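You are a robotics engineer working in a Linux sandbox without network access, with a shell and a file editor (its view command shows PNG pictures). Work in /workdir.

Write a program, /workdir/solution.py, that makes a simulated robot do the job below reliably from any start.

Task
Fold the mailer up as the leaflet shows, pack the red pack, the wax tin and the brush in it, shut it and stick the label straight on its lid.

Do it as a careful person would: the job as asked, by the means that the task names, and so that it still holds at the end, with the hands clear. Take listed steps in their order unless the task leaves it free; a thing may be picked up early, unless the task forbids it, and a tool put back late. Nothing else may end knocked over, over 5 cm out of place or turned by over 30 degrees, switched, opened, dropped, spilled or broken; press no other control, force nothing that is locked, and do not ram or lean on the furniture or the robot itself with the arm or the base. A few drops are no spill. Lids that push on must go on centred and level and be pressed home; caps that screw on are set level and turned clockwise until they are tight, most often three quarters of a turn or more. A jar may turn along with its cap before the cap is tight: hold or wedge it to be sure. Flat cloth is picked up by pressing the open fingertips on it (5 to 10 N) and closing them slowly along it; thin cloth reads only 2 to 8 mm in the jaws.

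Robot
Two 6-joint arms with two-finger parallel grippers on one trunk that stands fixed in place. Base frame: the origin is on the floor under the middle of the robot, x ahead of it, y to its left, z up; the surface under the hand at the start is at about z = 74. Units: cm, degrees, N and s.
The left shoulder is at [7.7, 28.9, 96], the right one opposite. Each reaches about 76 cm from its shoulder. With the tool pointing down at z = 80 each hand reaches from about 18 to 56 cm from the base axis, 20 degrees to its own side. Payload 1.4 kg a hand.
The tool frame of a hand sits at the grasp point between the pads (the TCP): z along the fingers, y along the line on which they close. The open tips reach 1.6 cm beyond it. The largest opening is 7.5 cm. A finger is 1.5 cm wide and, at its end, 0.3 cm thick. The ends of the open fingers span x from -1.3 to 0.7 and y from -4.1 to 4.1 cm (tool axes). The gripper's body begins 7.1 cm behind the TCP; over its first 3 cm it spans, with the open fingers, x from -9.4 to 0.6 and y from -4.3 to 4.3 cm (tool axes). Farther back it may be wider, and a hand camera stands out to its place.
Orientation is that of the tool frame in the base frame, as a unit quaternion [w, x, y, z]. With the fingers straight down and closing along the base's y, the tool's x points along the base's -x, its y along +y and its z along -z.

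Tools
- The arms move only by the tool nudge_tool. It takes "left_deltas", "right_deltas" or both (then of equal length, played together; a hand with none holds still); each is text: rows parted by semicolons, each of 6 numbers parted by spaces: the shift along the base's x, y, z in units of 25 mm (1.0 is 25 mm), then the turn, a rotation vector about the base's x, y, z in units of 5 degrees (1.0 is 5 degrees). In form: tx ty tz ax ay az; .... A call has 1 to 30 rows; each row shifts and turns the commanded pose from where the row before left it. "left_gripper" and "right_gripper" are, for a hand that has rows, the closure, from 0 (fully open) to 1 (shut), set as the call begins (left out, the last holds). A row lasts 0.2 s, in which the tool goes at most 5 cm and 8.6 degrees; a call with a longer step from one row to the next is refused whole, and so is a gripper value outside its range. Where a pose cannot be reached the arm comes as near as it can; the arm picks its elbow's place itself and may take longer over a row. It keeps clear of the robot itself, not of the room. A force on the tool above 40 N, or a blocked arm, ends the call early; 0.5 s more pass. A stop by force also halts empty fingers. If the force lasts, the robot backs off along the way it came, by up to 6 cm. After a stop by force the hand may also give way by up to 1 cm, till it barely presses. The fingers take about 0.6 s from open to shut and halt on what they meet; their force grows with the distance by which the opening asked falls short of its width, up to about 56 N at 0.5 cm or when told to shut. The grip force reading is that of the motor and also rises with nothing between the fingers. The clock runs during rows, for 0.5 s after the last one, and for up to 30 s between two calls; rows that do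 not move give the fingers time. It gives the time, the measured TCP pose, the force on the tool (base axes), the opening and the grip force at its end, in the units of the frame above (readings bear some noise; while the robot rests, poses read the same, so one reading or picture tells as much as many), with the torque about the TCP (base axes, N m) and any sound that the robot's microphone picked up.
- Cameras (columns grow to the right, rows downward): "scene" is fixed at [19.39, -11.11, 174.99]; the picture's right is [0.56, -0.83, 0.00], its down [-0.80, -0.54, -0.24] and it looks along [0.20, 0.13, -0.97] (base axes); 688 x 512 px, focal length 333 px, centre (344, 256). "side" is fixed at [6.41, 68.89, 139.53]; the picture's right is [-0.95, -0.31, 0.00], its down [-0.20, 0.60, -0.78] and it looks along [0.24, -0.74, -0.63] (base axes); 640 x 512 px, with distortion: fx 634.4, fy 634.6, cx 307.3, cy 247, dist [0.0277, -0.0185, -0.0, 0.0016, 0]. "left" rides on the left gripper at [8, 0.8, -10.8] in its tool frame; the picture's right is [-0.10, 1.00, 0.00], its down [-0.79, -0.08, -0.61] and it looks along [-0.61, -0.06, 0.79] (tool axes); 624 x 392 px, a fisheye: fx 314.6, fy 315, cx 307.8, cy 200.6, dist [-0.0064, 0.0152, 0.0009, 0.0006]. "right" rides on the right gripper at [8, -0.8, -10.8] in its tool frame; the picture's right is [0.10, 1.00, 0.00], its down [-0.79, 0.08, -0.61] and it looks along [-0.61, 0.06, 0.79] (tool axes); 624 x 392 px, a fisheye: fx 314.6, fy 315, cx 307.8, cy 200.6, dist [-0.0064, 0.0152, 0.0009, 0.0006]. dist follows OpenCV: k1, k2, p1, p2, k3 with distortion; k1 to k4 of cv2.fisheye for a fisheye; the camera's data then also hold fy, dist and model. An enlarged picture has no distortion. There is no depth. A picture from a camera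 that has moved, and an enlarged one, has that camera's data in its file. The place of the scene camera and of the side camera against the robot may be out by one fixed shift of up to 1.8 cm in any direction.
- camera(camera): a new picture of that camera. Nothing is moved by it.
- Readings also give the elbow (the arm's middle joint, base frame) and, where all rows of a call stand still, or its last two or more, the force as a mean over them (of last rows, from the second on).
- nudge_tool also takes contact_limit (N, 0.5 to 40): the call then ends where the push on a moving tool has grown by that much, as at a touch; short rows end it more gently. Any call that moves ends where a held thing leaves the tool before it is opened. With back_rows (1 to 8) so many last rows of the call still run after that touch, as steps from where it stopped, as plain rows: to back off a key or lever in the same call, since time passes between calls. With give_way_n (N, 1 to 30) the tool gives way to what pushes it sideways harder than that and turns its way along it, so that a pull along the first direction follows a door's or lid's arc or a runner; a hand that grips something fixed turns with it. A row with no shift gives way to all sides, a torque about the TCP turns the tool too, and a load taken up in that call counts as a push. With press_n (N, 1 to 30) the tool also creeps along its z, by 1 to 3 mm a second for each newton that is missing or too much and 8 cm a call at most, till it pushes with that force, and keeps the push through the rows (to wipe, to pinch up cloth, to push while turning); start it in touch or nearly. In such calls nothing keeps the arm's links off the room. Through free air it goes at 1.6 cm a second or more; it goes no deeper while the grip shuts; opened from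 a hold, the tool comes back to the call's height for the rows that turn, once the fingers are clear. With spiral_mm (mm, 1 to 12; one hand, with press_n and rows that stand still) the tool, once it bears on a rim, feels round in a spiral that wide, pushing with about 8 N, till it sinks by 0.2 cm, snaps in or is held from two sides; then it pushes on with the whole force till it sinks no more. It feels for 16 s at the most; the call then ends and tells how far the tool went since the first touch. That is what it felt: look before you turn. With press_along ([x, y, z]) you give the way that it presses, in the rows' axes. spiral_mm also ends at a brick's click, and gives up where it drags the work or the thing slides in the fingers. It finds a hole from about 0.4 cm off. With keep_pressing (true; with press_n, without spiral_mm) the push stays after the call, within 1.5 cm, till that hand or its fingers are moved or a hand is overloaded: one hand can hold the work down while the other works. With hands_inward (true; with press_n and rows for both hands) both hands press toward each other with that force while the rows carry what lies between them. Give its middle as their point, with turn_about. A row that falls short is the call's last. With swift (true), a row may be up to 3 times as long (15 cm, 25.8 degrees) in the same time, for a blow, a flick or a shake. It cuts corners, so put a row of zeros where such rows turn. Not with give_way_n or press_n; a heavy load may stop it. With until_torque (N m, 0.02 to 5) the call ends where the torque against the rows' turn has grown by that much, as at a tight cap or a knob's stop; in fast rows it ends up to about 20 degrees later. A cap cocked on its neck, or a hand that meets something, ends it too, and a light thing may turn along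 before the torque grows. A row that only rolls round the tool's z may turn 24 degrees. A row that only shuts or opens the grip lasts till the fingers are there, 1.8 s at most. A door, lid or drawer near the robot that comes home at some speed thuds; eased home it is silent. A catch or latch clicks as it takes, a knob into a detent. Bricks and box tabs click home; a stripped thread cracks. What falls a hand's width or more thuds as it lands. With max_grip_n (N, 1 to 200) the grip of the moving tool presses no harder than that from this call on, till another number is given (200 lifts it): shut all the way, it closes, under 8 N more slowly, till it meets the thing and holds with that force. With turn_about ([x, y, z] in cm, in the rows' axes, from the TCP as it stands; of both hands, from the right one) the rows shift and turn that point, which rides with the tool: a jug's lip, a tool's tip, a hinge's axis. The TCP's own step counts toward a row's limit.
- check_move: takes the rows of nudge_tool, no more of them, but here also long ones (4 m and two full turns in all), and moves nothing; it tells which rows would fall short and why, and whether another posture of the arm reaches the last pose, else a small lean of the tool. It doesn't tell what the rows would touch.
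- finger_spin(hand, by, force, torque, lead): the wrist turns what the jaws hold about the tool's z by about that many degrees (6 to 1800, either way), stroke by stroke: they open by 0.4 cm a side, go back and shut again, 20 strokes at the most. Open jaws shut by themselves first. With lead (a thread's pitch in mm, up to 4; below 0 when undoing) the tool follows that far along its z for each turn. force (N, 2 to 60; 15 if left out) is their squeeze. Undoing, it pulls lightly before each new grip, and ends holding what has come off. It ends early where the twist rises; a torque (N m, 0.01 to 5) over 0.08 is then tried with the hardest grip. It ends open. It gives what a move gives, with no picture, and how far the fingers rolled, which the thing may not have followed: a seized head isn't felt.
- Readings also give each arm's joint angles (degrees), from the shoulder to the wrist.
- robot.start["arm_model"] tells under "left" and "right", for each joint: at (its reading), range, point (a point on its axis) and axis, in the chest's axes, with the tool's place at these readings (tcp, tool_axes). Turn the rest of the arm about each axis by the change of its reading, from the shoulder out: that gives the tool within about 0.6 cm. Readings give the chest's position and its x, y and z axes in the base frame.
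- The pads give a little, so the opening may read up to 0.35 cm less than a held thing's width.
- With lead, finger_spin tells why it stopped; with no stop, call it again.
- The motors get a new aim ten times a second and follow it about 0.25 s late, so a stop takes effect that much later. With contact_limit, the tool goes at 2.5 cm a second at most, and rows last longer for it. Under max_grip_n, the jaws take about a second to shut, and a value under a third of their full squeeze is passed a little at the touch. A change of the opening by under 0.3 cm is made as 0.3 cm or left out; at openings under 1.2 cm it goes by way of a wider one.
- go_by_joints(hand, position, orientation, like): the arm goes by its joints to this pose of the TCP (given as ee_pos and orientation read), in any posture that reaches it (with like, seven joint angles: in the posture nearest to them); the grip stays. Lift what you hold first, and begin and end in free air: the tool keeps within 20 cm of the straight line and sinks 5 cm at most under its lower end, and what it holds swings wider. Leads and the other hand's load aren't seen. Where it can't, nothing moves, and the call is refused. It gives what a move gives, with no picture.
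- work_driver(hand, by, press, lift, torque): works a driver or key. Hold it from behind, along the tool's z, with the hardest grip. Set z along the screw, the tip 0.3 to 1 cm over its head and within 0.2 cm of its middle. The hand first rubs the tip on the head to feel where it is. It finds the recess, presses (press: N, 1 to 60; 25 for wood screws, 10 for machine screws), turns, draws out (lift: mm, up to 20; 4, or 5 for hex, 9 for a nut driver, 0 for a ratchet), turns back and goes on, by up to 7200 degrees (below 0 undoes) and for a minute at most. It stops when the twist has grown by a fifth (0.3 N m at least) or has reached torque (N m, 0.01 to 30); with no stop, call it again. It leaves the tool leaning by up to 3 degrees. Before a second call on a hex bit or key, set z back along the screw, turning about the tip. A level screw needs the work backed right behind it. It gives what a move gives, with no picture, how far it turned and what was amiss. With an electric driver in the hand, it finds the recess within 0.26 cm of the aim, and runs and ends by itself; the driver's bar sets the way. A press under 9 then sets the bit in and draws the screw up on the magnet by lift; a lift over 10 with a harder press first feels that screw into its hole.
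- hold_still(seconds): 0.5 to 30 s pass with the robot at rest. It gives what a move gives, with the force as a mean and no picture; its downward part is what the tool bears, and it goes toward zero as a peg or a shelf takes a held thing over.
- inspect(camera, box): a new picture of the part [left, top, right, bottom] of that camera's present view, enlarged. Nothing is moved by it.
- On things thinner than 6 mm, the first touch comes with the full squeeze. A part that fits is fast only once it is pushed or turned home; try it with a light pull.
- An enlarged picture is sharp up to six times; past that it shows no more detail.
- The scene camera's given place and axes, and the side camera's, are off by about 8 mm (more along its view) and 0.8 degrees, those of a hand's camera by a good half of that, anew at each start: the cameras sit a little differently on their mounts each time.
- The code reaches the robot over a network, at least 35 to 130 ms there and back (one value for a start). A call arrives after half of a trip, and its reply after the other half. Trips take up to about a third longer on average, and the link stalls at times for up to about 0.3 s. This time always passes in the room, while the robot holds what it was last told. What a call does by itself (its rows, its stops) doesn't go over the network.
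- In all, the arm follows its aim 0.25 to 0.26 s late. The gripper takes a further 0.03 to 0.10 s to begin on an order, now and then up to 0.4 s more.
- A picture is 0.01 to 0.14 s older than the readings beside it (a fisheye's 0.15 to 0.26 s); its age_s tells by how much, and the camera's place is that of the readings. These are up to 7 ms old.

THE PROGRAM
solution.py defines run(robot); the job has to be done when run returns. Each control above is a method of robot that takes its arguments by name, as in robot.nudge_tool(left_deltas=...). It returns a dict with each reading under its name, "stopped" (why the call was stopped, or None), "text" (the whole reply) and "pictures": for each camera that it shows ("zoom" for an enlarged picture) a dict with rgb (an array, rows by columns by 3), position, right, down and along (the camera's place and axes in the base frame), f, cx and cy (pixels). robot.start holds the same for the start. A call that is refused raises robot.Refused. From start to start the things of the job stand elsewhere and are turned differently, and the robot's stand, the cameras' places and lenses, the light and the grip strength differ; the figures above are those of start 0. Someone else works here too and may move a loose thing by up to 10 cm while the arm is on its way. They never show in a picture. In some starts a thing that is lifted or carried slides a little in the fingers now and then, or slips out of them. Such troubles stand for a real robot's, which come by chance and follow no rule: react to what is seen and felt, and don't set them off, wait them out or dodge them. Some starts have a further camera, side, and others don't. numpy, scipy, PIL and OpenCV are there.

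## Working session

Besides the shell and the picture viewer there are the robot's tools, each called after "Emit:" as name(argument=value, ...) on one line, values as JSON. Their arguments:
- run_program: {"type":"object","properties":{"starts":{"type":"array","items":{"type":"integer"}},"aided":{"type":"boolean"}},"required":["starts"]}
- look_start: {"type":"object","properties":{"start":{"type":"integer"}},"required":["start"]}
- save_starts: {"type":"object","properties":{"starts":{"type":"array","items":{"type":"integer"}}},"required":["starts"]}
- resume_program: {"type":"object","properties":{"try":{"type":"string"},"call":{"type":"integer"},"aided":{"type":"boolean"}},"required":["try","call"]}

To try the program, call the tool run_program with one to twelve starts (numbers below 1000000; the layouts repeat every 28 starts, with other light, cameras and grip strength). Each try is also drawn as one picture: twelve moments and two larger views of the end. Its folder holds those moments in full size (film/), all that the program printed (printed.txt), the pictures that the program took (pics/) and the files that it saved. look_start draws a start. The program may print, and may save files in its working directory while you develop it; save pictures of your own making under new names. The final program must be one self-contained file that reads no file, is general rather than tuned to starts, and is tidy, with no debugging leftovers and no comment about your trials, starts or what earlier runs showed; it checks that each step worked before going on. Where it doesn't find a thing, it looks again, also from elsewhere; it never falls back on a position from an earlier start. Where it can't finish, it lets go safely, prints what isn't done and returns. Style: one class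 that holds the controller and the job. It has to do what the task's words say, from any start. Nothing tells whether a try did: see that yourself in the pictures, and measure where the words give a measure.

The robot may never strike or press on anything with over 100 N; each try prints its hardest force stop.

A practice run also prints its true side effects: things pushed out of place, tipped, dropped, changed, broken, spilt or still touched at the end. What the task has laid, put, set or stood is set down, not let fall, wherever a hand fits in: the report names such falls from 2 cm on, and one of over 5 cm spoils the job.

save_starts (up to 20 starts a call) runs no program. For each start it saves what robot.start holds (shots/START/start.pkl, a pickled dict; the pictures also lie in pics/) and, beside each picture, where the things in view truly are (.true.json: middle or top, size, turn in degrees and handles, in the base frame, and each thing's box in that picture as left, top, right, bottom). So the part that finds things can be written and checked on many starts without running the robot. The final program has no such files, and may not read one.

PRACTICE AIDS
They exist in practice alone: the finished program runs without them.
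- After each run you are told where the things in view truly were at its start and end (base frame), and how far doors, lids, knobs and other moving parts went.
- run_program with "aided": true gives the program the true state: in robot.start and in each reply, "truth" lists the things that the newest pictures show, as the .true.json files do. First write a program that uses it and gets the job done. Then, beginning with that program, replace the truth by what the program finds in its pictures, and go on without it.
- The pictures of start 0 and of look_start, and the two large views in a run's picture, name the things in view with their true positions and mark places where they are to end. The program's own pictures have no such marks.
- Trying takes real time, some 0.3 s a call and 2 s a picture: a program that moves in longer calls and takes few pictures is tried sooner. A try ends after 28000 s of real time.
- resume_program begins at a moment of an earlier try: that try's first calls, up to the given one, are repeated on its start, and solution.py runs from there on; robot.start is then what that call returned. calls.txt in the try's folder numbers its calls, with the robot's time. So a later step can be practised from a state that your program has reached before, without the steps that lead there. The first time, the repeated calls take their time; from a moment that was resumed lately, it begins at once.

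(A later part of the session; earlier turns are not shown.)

Emit:
resume_program(try="157_start249", call=778)

```text
start 249: the program ran to its end; ended at 1370 s after 5 calls; force stops 1, the hardest at 64 N; side effects: brush was let fall 5 cm into its place; picture: runs/158_start249/film.png
truly, at the start (base frame, cm): mailer middle [27.3, 3.5, 74.1], turned -103.0 degrees; red pack middle [27.8, -27.4, 74.8], turned 45.0 degrees; mailer inside top [27.6, 3.4, 74.3], turned -103.0 degrees; wax tin middle [50.4, -20.5, 74.8], turned 153.0 degrees; brush middle [34.1, -39.7, 74.9], turned -15.0 degrees; label middle [40.8, 32.8, 81.5], turned -113.0 degrees; mailer front wall middle [18.7, 5.5, 74.1], turned to 0.0 degrees (shut 90.0, open 0.0); mailer right inner wall middle [22.7, -15.9, 74.1], turned to 0.0 degrees (shut 90.0, open 0.0); mailer back wall middle [35.8, 1.5, 74.1], turned to -0.0 degrees (shut 90.0, open 0.0); mailer right wall top middle [23.5, -12.6, 74.1], turned to 0.0 degrees (shut 90.0, open 0.0); mailer left outer wall middle [30.2, 16.2, 74.1], turned to -0.0 degrees (shut 90.0, open 0.0); mailer left front ear middle [21.5, 17.1, 74.1], turned to -0.0 degrees (shut 90.0, open 0.0); mailer right outer wall middle [24.3, -9.2, 74.1], turned to -0.0 degrees (shut 90.0, open 0.0); mailer right back ear middle [33.0, -10.2, 74.1], turned to 0.0 degrees (shut 90.0, open 0.0); mailer left back ear middle [38.4, 13.2, 74.1], turned to 0.0 degrees (shut 90.0, open 0.0); mailer left wall top middle [31.0, 19.6, 74.1], turned to 0.0 degrees (shut 90.0, open 0.0)
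truly, at the end (base frame, cm): mailer middle [41.9, 1.7, 74.1], turned -85.0 degrees; red pack middle [41.7, 6.7, 75.1], turned 96.0 degrees; mailer inside top [42.3, 1.8, 74.3], turned -85.0 degrees; wax tin middle [42.4, 0.9, 75.1], turned 141.0 degrees; brush middle [43.8, -4.0, 75.2], turned 90.0 degrees; label middle [40.8, 32.8, 81.5], turned -113.0 degrees; mailer right front ear middle [39.5, -8.0, 77.2], turned to 89.5 degrees (shut 90.0, open 0.0); mailer right inner wall middle [42.6, -7.4, 77.4], turned to 93.4 degrees (shut 90.0, open 0.0); mailer right outer wall middle [42.7, -8.1, 77.3], turned to 89.6 degrees (shut 90.0, open 0.0); mailer right wall top middle [42.6, -7.8, 80.5], turned to 85.9 degrees (shut 90.0, open 0.0); mailer right back ear middle [45.8, -7.5, 77.2], turned to 89.5 degrees (shut 90.0, open 0.0); mailer front wall middle [36.2, 1.3, 77.3], turned to 89.0 degrees (shut 90.0, open 0.0); mailer right lid wing middle [48.7, -8.8, 86.0], turned to 0.7 degrees (shut 90.0, open 0.0); mailer back wall middle [47.6, 2.2, 77.3], turned to 89.2 degrees (shut 90.0, open 0.0); mailer lid middle [47.8, 2.2, 85.9], turned to -1.4 degrees (shut 90.0, open 0.0); mailer left inner wall middle [41.2, 10.8, 77.5], turned to 99.6 degrees (shut 90.0, open 0.0)
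truly, parts that move: mailer front wall turns from 90 (shut) to 0 (open) degrees: 0 at the start, 0 to 143.5 on the way, 89 at the end; mailer right inner wall turns from 90 (shut) to 0 (open) degrees: 0 at the start, -0.1 to 98.5 on the way, 93.4 at the end; mailer back wall turns from 90 (shut) to 0 (open) degrees: -0 at the start, -0.1 to 89.5 on the way, 89.2 at the end; mailer right wall top turns from 90 (shut) to 0 (open) degrees: 0 at the start, 0 to 99.4 on the way, 85.9 at the end; mailer left outer wall turns from 90 (shut) to 0 (open) degrees: -0 at the start, -0 to 90.5 on the way, 89.6 at the end; mailer left front ear turns from 90 (shut) to 0 (open) degrees: -0 at the start, -19.5 to 172 on the way, 89.5 at the end; mailer right outer wall turns from 90 (shut) to 0 (open) degrees: -0 at the start, -0.1 to 90.5 on the way, 89.6 at the end; mailer right back ear turns from 90 (shut) to 0 (open) degrees: 0 at the start, -0.1 to 170.3 on the way, 89.5 at the end
time_s: 1368.0
left_ee_pos: [31.34, 40.11, 97.14]
left_orientation: [0.025, 0.445, 0.895, -0.028]
left_force: [4.3, -0.3, 1.5]
left_mean force: [4.7, 0.46, 1.53]
left_ft_torque: [-0.03, -0.06, 0.06]
left_gripper_width: 7.51
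left_finger_force: 0.1
left_joint angles: [-15.8, 3.3, 0.0, 102.6, 74.1, 85.7, -68.7]
left_elbow: [9.4, 31.0, 122.4]
right_ee_pos: [41.68, -6.66, 81.42]
right_orientation: [0.367, 0.038, 0.929, 0.023]
right_force: [-7.3, -3.6, 22.9]
right_mean force: [-6.06, -2.53, 23.08]
right_ft_torque: [-0.35, 0.0, -0.13]
right_gripper_width: 3.3
right_finger_force: 24.8
right_joint angles: [39.5, 24.8, 0.0, 122.8, -4.0, 115.1, 35.8]
right_elbow: [16.1, -21.71, 120.0]
right joints allow a turn about the tool's z of: [80.0, -160.0]
chest position: [-0.03, 0.01, 96.0]
chest axes: [[1.0, 0.0, 0.0005], [0.0, 1.0, 0.0], [-0.0005, 0.0, 1.0]]
stopped in row 2 (right hand): the force on the tool passed its limit at 64 N (the readings are from after the stop); the commanded pose is now the measured one [-0.7, 0.0, -0.5] 3.81 [39.64, -7.57, 77.64]
```

```bash
cd /workdir/src && ls && cat final.sh && grep -n "def " plan.py ctl.py see.py | head -150
```

```text
cl.py
const.py
ctl.py
dry.py
e.py
e1.py
e2.py
e3.py
ed.py
final.sh
finish.py
fold.py
geo.py
harness.py
lg.sh
lib.py
mk.sh
model.py
off.py
p_.py
plan.py
r.sh
see.py
sight.py
t10.py
t11.py
t12.py
t13.py
t14.py
t15.py
t16.py
t17.py
t18.py
t19.py
t2.py
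t20.py
t21.py
t22.py
t23.py
t24.py
t25.py
t26.py
t27.py
t28.py
t29.py
t3.py
t30.py
t31.py
t32.py
t33.py
t34.py
t35.py
t36.py
t4.py
t5.py
t6.py
t7.py
t8.py
t9.py
tr.sh
v1.py
v2.py
v3.py
v4.py
#!/bin/bash
cd /workdir/src; cat geo.py model.py sight.py const.py ctl.py see.py plan.py fold.py finish.py | grep -v "self\.log(\|self\.peek(" > ../solution.py
printf '\n\ndef run(robot):\n    MailerJob(robot).run()\n' >> ../solution.py; python3 -m py_compile ../solution.py
plan.py:4:    def mailer_points(self, box):
plan.py:7:    def stage_poses(self, stage, box):
plan.py:13:    def choose_place(self, stage):
plan.py:38:    def make_room(self, stage):
plan.py:55:    def spare_places(self, name, *taken):
plan.py:66:    def choose_grasp(self, name, targets, pitches):
plan.py:87:    def packed(self, name):
plan.py:91:    def set_down(self, arm, tool, height=4.6, aside=0.0):
plan.py:98:    def check_free(self, name, target, grasp):
plan.py:107:    def carry_item(self, name, targets, pitches=PITCHES, height=4.6, aside=0.0):
plan.py:151:    def put_in(self, name, v, aside):
plan.py:157:    def pack(self):
plan.py:158:        def draw_near():
ctl.py:10:    def __init__(self, robot):
ctl.py:36:    def take(self, reply):
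ctl.py:48:    def where(self, arm):
ctl.py:51:    def aimed(self, arm):
ctl.py:54:    def order(self, arm, aim, push):
ctl.py:62:    def send(self, orders, rest=2, **options):
ctl.py:97:    def move(self, paths, speed=8.0, push=None, grip=None, within=None, **options):
ctl.py:120:    def play(self, aims, push=None, grip=None, within=None, **options):
ctl.py:138:    def settle(self, names, within):
ctl.py:155:    def urge(self, goals, most=16, axes=(0, 0, 1), rounds=6, **options):
ctl.py:165:    def postures(self, arm, goal, slack=0.4):
ctl.py:173:    def route(self, arm, goal, width, extra):
ctl.py:183:        def marks(angles):
ctl.py:186:        def free(a, b):
ctl.py:222:    def anchor(self, arm):
ctl.py:231:    def relax(self, arm):
ctl.py:238:    def travel(self, arm, goal, grip=None, extra=0.0, **options):
ctl.py:249:    def obstacles(self, arm, but=None):
ctl.py:260:    def other(self, arm):
ctl.py:263:    def at(self, point, rotation, tip=TIP):
ctl.py:266:    def go(self, arm, path, speed=12, press=None, grip=None, **options):
ctl.py:271:    def jaws(self, arm, width, force=200):
ctl.py:279:    def rise(self, arm, height):
ctl.py:284:    def park(self, arm):
see.py:4:    def view(self, name, points=None):
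see.py:20:    def camera(self, arm):
see.py:23:    def look(self, *names, guesses=((),)):
see.py:38:    def find_blank(self):
see.py:46:    def calibrate(self):
see.py:77:    def calibrate_scene(self):
see.py:86:    def solve_errors(self, sightings):
see.py:89:        def misses(terms):
see.py:104:    def scan(self, arm):
see.py:117:    def survey(self):
see.py:133:    def hover(self, arm, point):
see.py:144:    def has_moved(self, name):
see.py:150:    def lies_inside(self, name):
see.py:165:    def locate(self, name):
see.py:187:    def locate_items(self, but=None):
```

```bash
cd /workdir/src && cat plan.py && cat ctl.py
```

```text
    # Making room, and packing

    def mailer_points(self, box):
        return carry(box, np.vstack([carry(panel_frame(name, self.folds), panel_points(name)) for name in PANELS]))

    def stage_poses(self, stage, box):
        for names, u, v, z, *angles in STAGES[stage][1]:
            for arm in map(self.arms.get, names):
                rotation = lean(arm, *angles)
                yield arm, box @ pose(vec(u, arm.side * v, z) - rotation @ TIP, rotation)

    def choose_place(self, stage):
        """The least cost and its place for the mailer at a stage: clear of what must stay, and in easy reach of both arms."""
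        fixed = np.vstack([carry(self.things["label feeder"], np.vstack([solid_points("label feeder"), LABEL_END])), CHEST]
                          + [carry(self.things["leaflet"], solid_points("leaflet") + (0, side, 0)) for side in (-20, 20)])
        tree, card, best = KDTree(fixed), self.mailer_points(np.eye(4))[::3], (np.inf, None)
        places = np.vstack([place_of(self.box), block(np.arange(27, 44), np.arange(-26, 13), np.arange(-20, 31, 10))])
        costs = (places - STAGES[stage][0]) ** 2 @ vec(0.15, 0.04, 0.015)
        costs[0] -= 2
        for index in np.argsort(costs):
            cost, box = costs[index], on_table(*places[index])
            if cost >= best[0]:
                break
            poses = list(self.stage_poses(stage, box))
            margin = 1.8 if index else 0.3
            if tree.query(carry(box, card), distance_upper_bound=2)[0].min() < margin:
                continue
            if any(clearance(arm.side, tool, 2, fixed) < 0.7 * margin for arm, tool in poses):
                continue
            for arm, tool in poses:
                angles = self.postures(arm, tool, 0.15) if cost < best[0] else None
                cost += np.inf if angles is None else 0.04 * max(0, angles[2] - 144) ** 2
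            if cost < best[0]:
                best = cost, places[index]
        return best

    def make_room(self, stage):
        """Choose the mailer's place for a stage and set aside the items that would be in the way."""
        _, place = self.choose_place(stage)
        if place is None:
            raise Trouble("there is no room to work on the %s" % stage)
        if not np.allclose(place, place_of(self.box)):
            self.locate_items()
        swept = [self.mailer_points(on_table(*stop)) for stop in np.linspace(place_of(self.box), place, 6)]
        swept = np.vstack(swept + [hand_corners(arm.side, tool, 4) for arm, tool in self.stage_poses(stage, on_table(*place))])
        swept = swept[swept[:, 2] < TABLE + 4]
        tree = KDTree(swept[:, :2])
        ahead = [name for name in ITEMS if name in self.things and tree.query(carry(self.things[name], SOLIDS[name])[:, :2])[0].min() < 1.8]
        for name in sorted(ahead, key=lambda name: self.things[name][0, 3]):
            with suppress(Trouble):
                self.carry_item(name, partial(self.spare_places, name, swept))
        return place

    def spare_places(self, name, *taken):
        """Free places on the table for an item, the handiest first."""
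        self.locate_items(but=name)
        others = [carry(frame, solid_points(other)) for other, frame in self.things.items() if other != name]
        taken = np.vstack([*taken, *others, self.mailer_points(self.box), CHEST])
        spots = GRID[::4, ::4][ndimage.minimum_filter(self.bare, 17)[::4, ::4]][:, :2]
        gaps, distances = KDTree(taken[:, :2]).query(spots)[0], np.linalg.norm(spots - self.right.points[0, :2], axis=1)
        costs = np.linalg.norm(spots - (53, -36), axis=1) + 15 * np.maximum(0, 7.5 - gaps)
        spots = [spots[index] for index in np.argsort(costs) if gaps[index] > 5.8 and 20 < distances[index] < 64]
        return [on_table(*spot, heading_of(spot - self.right.points[0, :2])) for spot in spots[:30] + spots[30:210:6]]

    def choose_grasp(self, name, targets, pitches):
        """A hold on an item with which the right arm can take it up and set it on one of the targets."""
        arm, frame = self.right, self.things[name]
        width, obstacles = min(7.5, 2 * SOLIDS[name][:, 1].max() + 2.8), self.obstacles(arm, name)
        for bend, shift, skew in product((149, 156), (0, 1.7, -1.7), (0, 18, -18)) if pitches is PITCHES else [(149, 0, 0)]:
            options = []
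            for spin, pitch, roll in block(skew + np.arange(0, 360, 30 if name == "wax tin" else 180), pitches, (0, -12, 12)):
                rotation = lean(arm, 0, pitch, roll)
                grasp = tip_at((0, 0, 0), rotation, (-0.25, 0, 1.1))
                grasp[2, 3] += 0.1 - carry(grasp, block((-1, 0.5), (-width / 2, width / 2), 1.6))[:, 2].min()
                tool = frame @ pose((shift, 0, 0), turn((0, 0, spin))) @ grasp
                gap = clearance(arm.side, tool, width, CHEST)
                angles = self.postures(arm, tool, 0.08) if gap > 0.8 else None
                if angles is not None and angles[2] < bend and room(arm, angles, width, obstacles[obstacles[:, 0] > 16]) > 0:
                    options.append((abs(roll) + abs(pitch - 30) / 5 + abs(angles[5]) / 20 + max(0, angles[2] - 135) + 15 / gap, tool, grasp))
            for _, tool, grasp in sorted(options, key=lambda option: option[0])[:6]:
                for target in targets:
                    if self.postures(arm, target @ grasp, 0.08) is not None and self.reaches(arm, pose(4.6 * UP) @ target @ grasp, width):
                        return tool, target, grasp, width
        return None

    def packed(self, name):
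        return (name in self.things and self.folds["left outer wall"] > 80
                and np.all(np.abs(inverse(self.box) @ self.things[name])[:2, 3] < (5, 8.5)))

    def set_down(self, arm, tool, height=4.6, aside=0.0):
        """Lower a held item from a height; just above the floor it may shift `aside` to nudge its neighbour over."""
        shift = self.box[:3, 1] * aside
        self.travel(arm, pose(height * UP) @ tool, extra=0.4, within=0.2)
        self.go(arm, pose(UP) @ tool, 6)
        self.go(arm, [pose(0.7 * UP) @ tool, pose(shift + 0.7 * UP) @ tool, pose(shift + 0.1 * UP) @ tool], 3)

    def check_free(self, name, target, grasp):
        """Hold an item over its spare place, and see that no other has come to lie there."""
        self.travel(self.right, pose(4.6 * UP) @ target @ grasp, extra=0.4)
        view = self.view("right")
        self.log('free', name, [round(area_of(view, other, carry(target, SOLIDS[name])), 1) for other in ITEMS if other != name])
        if any(area_of(view, other, carry(target, SOLIDS[name])) > 2 for other in ITEMS if other != name):
            self.bare &= np.linalg.norm(GRID - target[:3, 3], axis=-1) > 2
            raise Trouble("the place for the %s is taken" % name)

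    def carry_item(self, name, targets, pitches=PITCHES, height=4.6, aside=0.0):
        """Take an item up and set it down on one of `targets()`, by way of a spare place if no one hold suits both."""
        arm, size = self.right, 2 * SOLIDS[name][:, 1].max()
        for _ in range(8):
            if not self.packed(name):
                self.locate(name)
            if self.packed(name):
                return
            direct = self.choose_grasp(name, targets(), pitches)
            plan = direct or self.choose_grasp(name, self.spare_places(name), PITCHES)
            if plan is None:
                break
            tool, target, grasp, width = plan
            try:
                self.travel(arm, pose(UP) @ tool @ pose(-2.5 * UP), width, max_grip_n=200, within=0.2)
                if self.has_moved(name):
                    continue
                self.go(arm, pose(0.4 * UP) @ tool, 5, rest=0)
                self.go(arm, pose(-0.3 * UP) @ tool, 3, 3)
                self.log('table', (self.where(arm) - tool)[:3, 3].round(1))
                self.relax(arm)
                self.jaws(arm, 0, 14 if name == "red pack" else 28)
                self.held(arm, size - 0.7, size + 0.35)
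                del self.things[name]
                self.go(arm, pose(1.5 * UP) @ tool @ pose(-3.5 * UP), 8)
                if direct and pitches is not PITCHES:
                    with suppress(Trouble):
                        self.travel(arm, self.box @ pose((0, -19, 4.6)) @ grasp, extra=0.4)
                    self.held(arm, size - 0.9, size + 0.6)
                else:
                    self.check_free(name, target, grasp)
                self.set_down(arm, target @ grasp, *((height, aside) if direct else ()))
                self.held(arm, size - 0.9, size + 0.6)
                self.things[name] = target
            except Trouble:
                direct = None
                if name not in self.things and arm.width > 1:
                    self.set_down(arm, tool)
            self.jaws(arm, arm.width + 0.55)
            self.rise(arm, height)
            if direct:
                return
        raise Trouble("the %s could not be moved" % name)

    def put_in(self, name, v, aside):
        self.stand_by(self.right)
        self.retry(partial(self.look, "lid"))
        self.park(self.left)
        self.carry_item(name, lambda: [self.box @ pose((0.3, v, CARD))], (32, 38), 8, aside)

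    def pack(self):
        def draw_near():
            if not np.allclose(self.make_room("lid"), place_of(self.box)):
                self.take_side("lid")
                self.let_go(self.right, 3.5, 3, 5)
                self.overlook()

        self.retry(draw_near)
        for name, v, aside in zip(ITEMS, (4.6, -1.8, -5.3), (0, 1.4, 0)):
            self.retry(partial(self.put_in, name, v, aside))
            del self.things[name]


class Trouble(Exception):
    """A step did not work out."""


class MailerJob:
    """Drives both arms; folds, packs, shuts and labels the mailer."""

    def __init__(self, robot):
        self.robot = robot
        self.reply = robot.start
        self.arms = {name: make_arm(robot.start, name) for name in HANDS}
        self.left, self.right = self.arms.values()
        for arm in self.arms.values():
            arm.command = read_pose(robot.start, arm.name)
            arm.trim = np.zeros(6)
            arm.push = np.zeros(3)
            arm.mount = inverse(arm.command) @ camera_pose(robot.start["pictures"][arm.name])
            arm.tips = None
            arm.adrift = False
        self.scene_error = np.eye(4)
        self.cameras = HANDS
        self.casts = {name: colour_cast(robot.start["pictures"][name]) for name in ("scene", *HANDS)}
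        self.box = on_table(33, 0)
        self.folds = dict.fromkeys(PANELS, 0.0)
        self.things = {}
        self.bare = None
        self.clicked = False
        self.nip_places = {name: cycle((-0.75, -1.0, -0.5)) for name in PANELS}
        self.scan_shifts = cycle(((0, 0, 0), (0, 0, 0), (0, 5, -4), (4, -4, -2), (-4, 0, -5)))
        self.take(robot.start)

    # Motion

    def take(self, reply):
        self.reply = reply
        self.clicked |= "click" in reply.get("text", "")
        for arm in self.arms.values():
            angles = np.array(reply[arm.name + "_joint angles"])[JOINTS]
            tool, places, axes = chain(arm, angles)
            slope = np.c_[np.radians(np.cross(axes, tool[:3, 3] - places)), axes].T
            miss = difference(read_pose(reply, arm.name), tool)
            arm.angles = angles + np.clip(np.linalg.lstsq(slope, miss, rcond=1e-3)[0], -0.06, 0.06)
            arm.width = reply[arm.name + "_gripper_width"]
        return reply

    def where(self, arm):
        return true_pose(arm, arm.angles, arm.way)

    def aimed(self, arm):
        return true_pose(arm, arm.aim, 0.0)

    def order(self, arm, aim, push):
        """The pose to command so that the arm comes to rest at `aim` and pushes with `push`."""
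        tool, places, axes = chain(arm, aim)
        friction = FRICTION * vec(1, 0.3 + 0.07 * weight_torques(arm, aim)[1], 1, 1, 1, 1)
        lead = DROOP + arm.trim + arm.way * (friction + PLAY)
        angles = aim + lead + np.cross(axes, tool[:3, 3] - places) @ push / 100 / GAIN
        return chain(arm, np.clip(angles, arm.limits[:, 0] - 0.5, arm.limits[:, 1] + 0.5))[0]

    def send(self, orders, rest=2, **options):
        """Play lists of commanded poses, one list for each hand named."""
        arms = [self.arms[name] for name in orders]
        ahead = list(zip(*(poses + poses[-1:] * rest for poses in orders.values())))
        while ahead:
            rows, done, last = [], [], [arm.command for arm in arms]
            for index, poses in enumerate(ahead):
                steps = np.array([difference(*pair) for pair in zip(poses, last)])
                parts = int(max(1, np.ceil(np.linalg.norm(steps.reshape(-1, 2, 3), axis=2) / vec(4.9, 8.4)).max()))
                if len(rows) + parts > 30:
                    break
                rows, done, last = rows + [steps / parts / np.repeat([2.5, 5], 3)] * parts, done + [index] * parts, poses
            text = {arm.name + "_deltas": ";".join(" ".join("%.5f" % x for x in row[i]) for row in rows) for i, arm in enumerate(arms)}
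            try:
                reply = self.take(self.robot.nudge_tool(**text, **options))
            except self.robot.Refused as refusal:
                reply = {**self.reply, "stopped": str(refusal)}
            short = [key + " " + str(reply[key]) for key in reply if "out of reach" in key]
            if short: self.log('SHORT', short[0][-90:])
            for arm in arms:
                arm.adrift |= bool(short)
            short = [text for text in short for cm, degrees in re.findall(r"by ([\d.]+) cm and ([\d.]+) deg", text)
                     if float(cm) > 1 or float(degrees) > 12]
            for arm, commanded in zip(arms, last):
                arm.command = read_pose(reply, arm.name) if reply["stopped"] or short else commanded
            if "left the tool" in (reply["stopped"] or ""):
                row = re.search(r"row (\d+)", reply["stopped"])
                ahead = ahead[done[int(row[1]) - 1 if row else -1]:]
            elif reply["stopped"] or short:
                for arm in arms:
                    arm.aim, arm.push, arm.trim, arm.adrift = arm.angles.copy(), np.zeros(3), np.zeros(6), True
                raise Trouble(reply["stopped"] or short[0])
            else:
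                ahead = ahead[done[-1] + 1:]

    def move(self, paths, speed=8.0, push=None, grip=None, within=None, **options):
        """Lead the real tools through lists of poses, all hands in step."""
        paths = {name: [self.aimed(self.arms[name])] + (list(p) if isinstance(p, list) else [p]) for name, p in paths.items()}
        tracks = {name: [] for name in paths}
        stages = max(map(len, paths.values())) - 1
        ramp = max(np.linalg.norm((push or {}).get(name, 0) - self.arms[name].push) for name in paths) / 2.0
        for k in range(stages):
            legs = {name: (p[min(k, len(p) - 1)], p[min(k + 1, len(p) - 1)]) for name, p in paths.items()}
            gaps = {name: difference(b, a) for name, (a, b) in legs.items()}
            rows = [max(np.linalg.norm(gap[:3]) / (0.2 * speed), np.linalg.norm(gap[3:]) / min(7.5, 1.2 * speed)) for gap in gaps.values()]
            count = int(max(1, ramp / stages, *np.ceil(rows)))
            for name in paths:
                tracks[name] += [shifted(legs[name][0], gaps[name] * (i + 1) / count) for i in range(count)]
        aims = {}
        for name, track in tracks.items():
            aims[name] = [self.arms[name].aim]
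            for goal in track:
                aim, miss = solve(self.arms[name], goal, aims[name][-1])
                if miss > 0.5:
                    raise Trouble("the %s arm cannot reach %s %s" % (name, goal[:3, 3].round(), aim.round()))
                aims[name].append(aim)
        self.play(aims, push, grip, within, **options)

    def play(self, aims, push=None, grip=None, within=None, **options):
        """Lead the arms through lists of joint angles."""
        orders = {}
        for name in aims:
            arm = self.arms[name]
            pushes = np.linspace(arm.push, (push or {}).get(name, np.zeros(3)), len(aims[name]))
            orders[name] = []
            for aim, arm.push in zip(aims[name][1:], pushes[1:]):
                way = np.clip(arm.way + (aim - arm.aim) / 0.1, -1, 1)
                arm.trim *= np.exp(-np.abs(aim - arm.aim) / 8 - np.abs(way - arm.way))
                arm.aim, arm.way = aim, way
                orders[name].append(self.order(arm, aim, arm.push))
            arm.adrift |= arm.push.any()
        options.update({name + "_gripper": float(np.clip(1 - width / 7.5, 0, 1)) for name, width in (grip or {}).items()})
        self.send(orders, **options)
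        if within:
            self.settle(list(aims), within)

    def settle(self, names, within):
        """In free air, correct the commands till the tools rest where they should."""
        for _ in range(3):
            orders = {}
            for name in names:
                arm = self.arms[name]
                if np.linalg.norm(difference(self.aimed(arm), self.where(arm))[:3]) > within:
                    miss = arm.aim + PLAY * arm.way - arm.angles
                    off = np.abs(miss) > vec(0.15, 0.2, 0.2, 0.35, 0.4, 0.8)
                    same = miss * arm.way > 0
                    arm.trim = np.where(off, np.where(same, arm.trim + 0.8 * miss, -0.1 * np.sign(miss)), arm.trim)
                    arm.way = np.where(off, np.sign(miss), arm.way)
                    orders[name] = [self.order(arm, arm.aim, arm.push)]
            if not orders:
                break
            self.send(orders)

    def urge(self, goals, most=16, axes=(0, 0, 1), rounds=6, **options):
        """Bring hands to poses against a resistance along the given axes, pushing harder where they fall short."""
        push = {name: self.arms[name].push for name in goals}
        for _ in range(rounds):
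            self.move(goals, 4, push, **options)
            misses = {name: (goal - self.where(self.arms[name]))[:3, 3] * axes for name, goal in goals.items()}
            push = {name: np.clip(push[name] + np.clip(2.6 * miss, -3, 3), -most, (most, most, 0)) for name, miss in misses.items()}
            if all(np.linalg.norm(push[name] - self.arms[name].push) < 0.9 for name in goals):
                break

    def postures(self, arm, goal, slack=0.4):
        """Joint angles that reach the goal, or None."""
        wrist = carry(goal, (-4.4, 0, -16.6)) - arm.points[0]
        seed = vec(np.degrees(np.arctan2(wrist[1], wrist[0])), 25, 100, 45, 90, 0)
        halfway = shifted(goal, difference(true_pose(arm, seed, 0.0), goal) / 2)
        angles, miss = solve(arm, goal, solve(arm, halfway, seed)[0])
        return angles if miss < slack else None

    def route(self, arm, goal, width, extra):
        """Joint angles along a way to the goal that keeps clear of everything known."""
        end = self.postures(arm, goal)
        if end is None:
            raise Trouble("the %s arm cannot reach %s" % (arm.name, goal[:3, 3].round()))
        obstacles = self.obstacles(arm)
        wide = max(arm.width, width or 0)
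        nodes = [arm.aim, end]
        ends = [(self.aimed(arm), room(arm, arm.aim, wide, obstacles)), (goal, room(arm, end, wide, obstacles))]

        def marks(angles):
            return carry(chain(arm, angles)[0], [(0, 0, 0), (10, 0, -12), (-9, 0, -8)])

        def free(a, b):
            count = int(max(np.abs(b - a) @ vec(0.7, 0.5, 0.5, 0.4, 0.3, 0.2) / 2.0, 2))
            for share in np.random.default_rng(0).permutation(np.arange(1, count + 1) / count):
                angles = a + (b - a) * share
                due = min(gap - 0.25 + 0.15 * np.linalg.norm(marks(angles) - marks(node), axis=1).min() for node, (_, gap) in zip(nodes, ends))
                if room(arm, angles, wide, obstacles) < min(2.0 + extra, due):
                    return False
            return True

        known, rng = {}, np.random.default_rng(1)
        for attempt in range(6):
            for node, (frame, _) in zip(nodes[:2], ends):
                steps = [np.r_[UP * rise - back * frame[:3, 2], 0, 0, 0] for rise, back in ((6, 0), (14, 0), (24, 0), (0, 7), (8, 8))]
                if attempt > 1:
                    steps = rng.normal((-2, 6 * arm.side, 12, 0, -10, 0), (7, 10, 8, 15, 15, 25), (8, 6))
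                nodes += [solve(arm, shifted(frame, step), node)[0] for step in steps if attempt]
            flat = np.array([marks(node).ravel() for node in nodes])
            cost = cdist(flat, flat) + 0.1 * cdist(nodes, nodes) + 5
            while True:
                for (i, j), passable in known.items():
                    cost[i, j] = cost[j, i] = cost[i, j] * passable
                before = dijkstra(cost, indices=1, return_predecessors=True)[1]
                if before[0] < 0:
                    break
                route = [0]
                while route[-1] != 1:
                    route.append(before[route[-1]])
                legs = list(zip(route, route[1:]))
                if all(known[leg] if leg in known else known.setdefault(leg, free(nodes[leg[0]], nodes[leg[1]])) for leg in legs):
                    aims = [arm.aim]
                    for i, j in legs:
                        count = int(max(np.linalg.norm(marks(nodes[i]) - marks(nodes[j]), axis=1).max() / 2.6, np.abs(nodes[i] - nodes[j]).max() / 7)) + 1
                        aims += [*np.linspace(nodes[i], nodes[j], count + 1)[1:], nodes[j]]
                    return aims
        raise Trouble("no clear way for the %s arm to %s" % (arm.name, goal[:3, 3].round()))

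    def anchor(self, arm):
        """Name the commanded pose outright, as it is in doubt after a push or a move that fell short."""
        command = self.order(arm, arm.aim, np.zeros(3))
        x, y, z, w = Rotation.from_matrix(command[:3, :3]).as_quat().tolist()
        with suppress(self.robot.Refused):
            self.take(self.robot.go_by_joints(hand=arm.name, position=command[:3, 3].tolist(), orientation=[w, x, y, z],
                                              like=list(self.reply[arm.name + "_joint angles"])))
            arm.command, arm.push, arm.adrift = command, np.zeros(3), False

    def relax(self, arm):
        """End a push, and leave the hand where it is."""
        arm.aim, arm.push, arm.adrift = arm.angles - PLAY * arm.way, np.zeros(3), True
        self.anchor(arm)
        if arm.adrift:
            self.go(arm, self.aimed(arm), rest=0)

    def travel(self, arm, goal, grip=None, extra=0.0, **options):
        for attempt in range(3):
            if arm.adrift or np.linalg.norm((self.where(arm) - self.aimed(arm))[:3, 3]) > 1.3:
                self.anchor(arm)
            aims = self.route(arm, goal, grip, extra + attempt)
            try:
                return self.play({arm.name: aims}, grip=None if grip is None else {arm.name: grip}, **options)
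            except Trouble:
                if attempt == 2:
                    raise

    def obstacles(self, arm, but=None):
        other = self.other(arm)
        found = [balls(block((15.5, 13, 10, 7, 4), np.arange(-42, 42, 2), (80.2, 82.7, 85.2)), 2),
                 balls(block(6, (-30, 30), (88, 92, 96)), 7.5), arm_balls(other, other.angles), hand_balls(self.where(other))]
        if "label feeder" not in self.things:
            found.append(balls(block(np.arange(20, 60, 4), np.arange(-40, 56, 4), TABLE + 3), 4.7))
        else:
            found.append(balls(carry(self.things["label feeder"], LABEL_END)))
        found.append(balls(self.mailer_points(self.box), CARD / 2))
        return np.vstack(found + [balls(carry(frame, solid_points(name)), 0.3) for name, frame in self.things.items() if name != but])

    def other(self, arm):
        return self.left if arm is self.right else self.right

    def at(self, point, rotation, tip=TIP):
        return self.box @ tip_at(point, rotation, tip)

    def go(self, arm, path, speed=12, press=None, grip=None, **options):
        """Move one hand; `press` is a downward force, or a force in the mailer's frame."""
        push = None if press is None else {arm.name: -UP * press if np.isscalar(press) else self.box[:3, :3] @ press}
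        self.move({arm.name: path}, speed, push, None if grip is None else {arm.name: grip}, **options)

    def jaws(self, arm, width, force=200):
        """Set the opening; under a force limit the fingers are slow, so wait till they stand."""
        for rest in (4, 5, 4, 4):
            before = arm.width
            self.move({arm.name: self.aimed(arm)}, push={arm.name: arm.push}, grip={arm.name: width}, max_grip_n=force, rest=rest)
            if force == 200 or arm.width < width + 0.35 or before - arm.width < 0.9:
                break

    def rise(self, arm, height):
        if arm.push.any():
            self.go(arm, pose(0.7 * UP) @ self.where(arm), speed=3, rest=0)
        self.go(arm, pose(height * UP) @ self.aimed(arm))

    def park(self, arm):
        self.travel(arm, pose((32, 40 * arm.side, 97), lean(arm, 50, 5)), 7.5, max_grip_n=200)
```

```bash
cd /workdir/src && sed -n 104,200p see.py && cat const.py
```

```text
    def scan(self, arm):
        """Views of this arm's half of the table, each time from somewhat other places."""
        views, aside = [], pose(next(self.scan_shifts))
        for x, y, yaw in SURVEY_POSES:
            with suppress(Trouble):
                self.travel(arm, pose((x, y * arm.side, 95), lean(arm, yaw, 10)) @ aside, 7.5, max_grip_n=200)
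                views.append(self.view(arm.name))
        if self.folds["back wall"] > 80:
            self.hover(arm, carry(self.box, (-1, 0, 3)))
            views.append(self.view(arm.name))
        self.park(arm)
        return views

    def survey(self):
        """Find the label feeder, the leaflet and the things to pack."""
        views = self.scan(self.left) + self.scan(self.right) + [self.view(name) for name in self.cameras[:-2]]
        left = GRID[..., 1] > self.box[1, 3] + 8
        for name in ("label feeder", *ITEMS):
            frame = find_thing(views, name, ~left if name in ITEMS else left & (GRID[..., 0] > 22))
            if frame is not None:
                self.things[name] = frame
        if "label feeder" not in self.things:
            raise Trouble("the label feeder was not found")
        loose = [self.mailer_points(self.box)] + [carry(self.things[name], solid_points(name)) for name in ITEMS if name in self.things]
        self.bare = (top_view(views, "table", 0) > 0.5) | (KDTree(np.vstack(loose)).query(GRID)[0] < 2)
        self.things["leaflet"] = find_leaflet(views, self.box)
        self.sight_feeder()
        self.park(self.left)

    def hover(self, arm, point):
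        """Bring a hand over a point, with its camera on it."""
        obstacles, heading = self.obstacles(arm), heading_of(point - arm.points[0])
        for distance in (11, 17):
            for yaw, pitch in ((0, np.clip(point[0] - 42, 5, 25)), (40, 5), (80, 5), (0, 40), (40, -15), (80, -15)):
                rotation = lean(arm, yaw - arm.side * heading, pitch)
                goal = pose(point - rotation @ (-0.5, 0, distance), rotation)
                angles = self.postures(arm, goal)
                if angles is not None and angles[2] < 140 and room(arm, angles, 7.5, obstacles) > 2:
                    return self.travel(arm, goal, 7.5, max_grip_n=200)

    def has_moved(self, name):
        """Whether the right hand's camera misses an item at the place where it was seen."""
        frame, share = fit_solid([self.view("right")], name, [place_of(self.things[name])])
        self.log('there', name, round(share, 2), (frame - self.things[name])[:2, 3].round(1))
        return share < 0.12 or np.linalg.norm((frame - self.things[name])[:2, 3]) > 1.2

    def lies_inside(self, name):
        """Whether the mailer is folded up and an item is seen in it."""
        if self.folds["left outer wall"] < 80:
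            return False
        views = []
        for v in (-4, 4):
            with suppress(Trouble):
                self.hover(self.right, carry(self.box, (-1, v, 3)))
                views.append(self.view("right"))
        self.park(self.right)
        views += [self.view(camera, self.mailer_points(self.box)) for camera in self.cameras[:-2]]
        inside, opening = (carry(self.box, block((-4.8, 4.8), (-8.2, 8.2), heights)) for heights in ((0, 4), 6))
        self.log('inside', name, [round(area_of(view, name, inside, opening), 1) for view in views])
        return any(area_of(view, name, inside, opening) > 3 for view in views)

    def locate(self, name):
        """Look at an item from close by; if it is not there any more, look for it in the mailer and all over the table."""
        arm = self.right
        for _ in range(4):
            frame = None
            if name in self.things:
                self.hover(arm, carry(self.things[name], UP))
                frame = find_thing([self.view(arm.name)], name, np.linalg.norm(GRID - self.things[name][:3, 3], axis=-1) < 14)
            if frame is not None and np.hypot(*(frame - self.things[name])[:2, 3]) < 2.5:
                self.things[name] = frame
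                return
            self.log('MISSED', name)
            self.things.pop(name, None)
            if self.lies_inside(name):
                self.things[name] = self.box
                return
            if frame is None:
                frame = find_thing(self.scan(arm) + [self.view(camera) for camera in self.cameras[:-2]], name, True)
            if frame is not None:
                self.things[name] = frame
        raise Trouble("the %s was not found" % name)

    def locate_items(self, but=None):
        """Make sure of the items on the table before anything is put among them."""
        for name in ITEMS:
            if name in self.things and name != but:
                with suppress(Trouble):
                    self.locate(name)


# Where each hand looks at the blank from: ahead, outward and above its middle, then yaw, pitch and roll.
STUDY_POSES = ((0, 10, 20, 0, 0, 0), (0, 6, 15, 40, 5, 0), (2, 8, 15, 90, 5, 0), (8, 4, 13, 100, 15, 10),
               (0, 10, 13, 90, 30, 0), (-4, 14, 13, 90, 46, 0), (-4, 4, 12, 60, 25, -15), (-4, 0, 12, 20, 15, 15),
               (-1, 6, 12, 0, 30, 0), (-1, 16, 12, 0, 15, 38), (0, 8, 13, 0, 26, 22), (4, 10, 13, -20, 8, 10))
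# Where each hand looks over the table from: x, distance to its own side, yaw.
SURVEY_POSES = ((32, 42, 70), (46, 38, 0), (48, 22, 70), (34, 22, 70), (40, 8, 0))
# For each stage: the best place for the mailer, and the hardest hand poses as hands, u, v outward, z, yaw, pitch, roll.
SLIDING = (HANDS, 0.5, 14.5, 0.4, 60, 22, 8)
STAGES = {
    "back ears": ((32, 0, 0), ((HANDS, 8.5, 15.9, 0.7, 0, 25, 30), (HANDS, 8, 10.5, 1, 0, 18, -36), (HANDS, 2.5, 8, 0.5, 50, 26, 8),
                               (HANDS, 8, 15.5, 0, 0, 10, 0), SLIDING)),
    "back wall": ((37, 1, 0), ((HANDS, 0, 14.5, 0.5, 80, 20, 0), (HANDS, 8.4, 9.5, 2.4, 0, -8, 0))),
    "front": ((39, 2, 0), ((HANDS, -10.8, 11.8, 2.6, 90, 40, 0), (HANDS, -5.3, 11.4, 2.6, 90, 40, 0), (HANDS, -5.6, 4, 4, 90, 35, 0),
                           (HANDS, 3.2, 14.5, 1.5, 90, 20, 0), SLIDING)),
    "right side": ((40, 0, 0), ((HANDS, 8.4, 9.5, 2.4, 0, 8, 0), (HANDS, 5, 9.4, 3.7, 0, 52, 0), (["left"], -1.5, 9.4, 9, 0, 38, 0),
                                (["right"], 0, 24.5, 1.2, 0, 10, 42), (["right"], -2.3, 19, 7, 0, 16, 35), SLIDING)),
    "left side": ((39, -3, 0), ((["left"], 0, 24.5, 1.2, 0, 10, 42), (["left"], -2.3, 10, 2.6, 0, 18, 0), (["left"], -2.3, 19, 7, 0, 16, 35),
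                                (["left"], 0, 4.4, 5, 0, 30, 18), (["right"], 0, 9.4, 4, 0, 30, 0))),
    "lid": ((38, -4, 0), ((HANDS, 5.65, 4.5, 25, 90, 35, 0), (["left"], 10, 12, 11.8, 90, 54, 0),
                          (["right"], 10, 12, 11.8, 90, 68, 0))),
    "tuck": ((41, -4, 13), ((["right"], 0.4, 6.3, 7.8, 90, 66, -77), (["left"], -1, 1.5, 7.5, 90, 36, -10))),
}
PITCHES = (-42, -33, -23, -12, -4, 5, 14, 23, 32, 42, 50)
# How steeply a hand may dip to take the label, and how far it then opens.
LABEL_DIPS = {40: 4, 50: 4, 60: 4, 68: 5.4, 75: 7.5}
```

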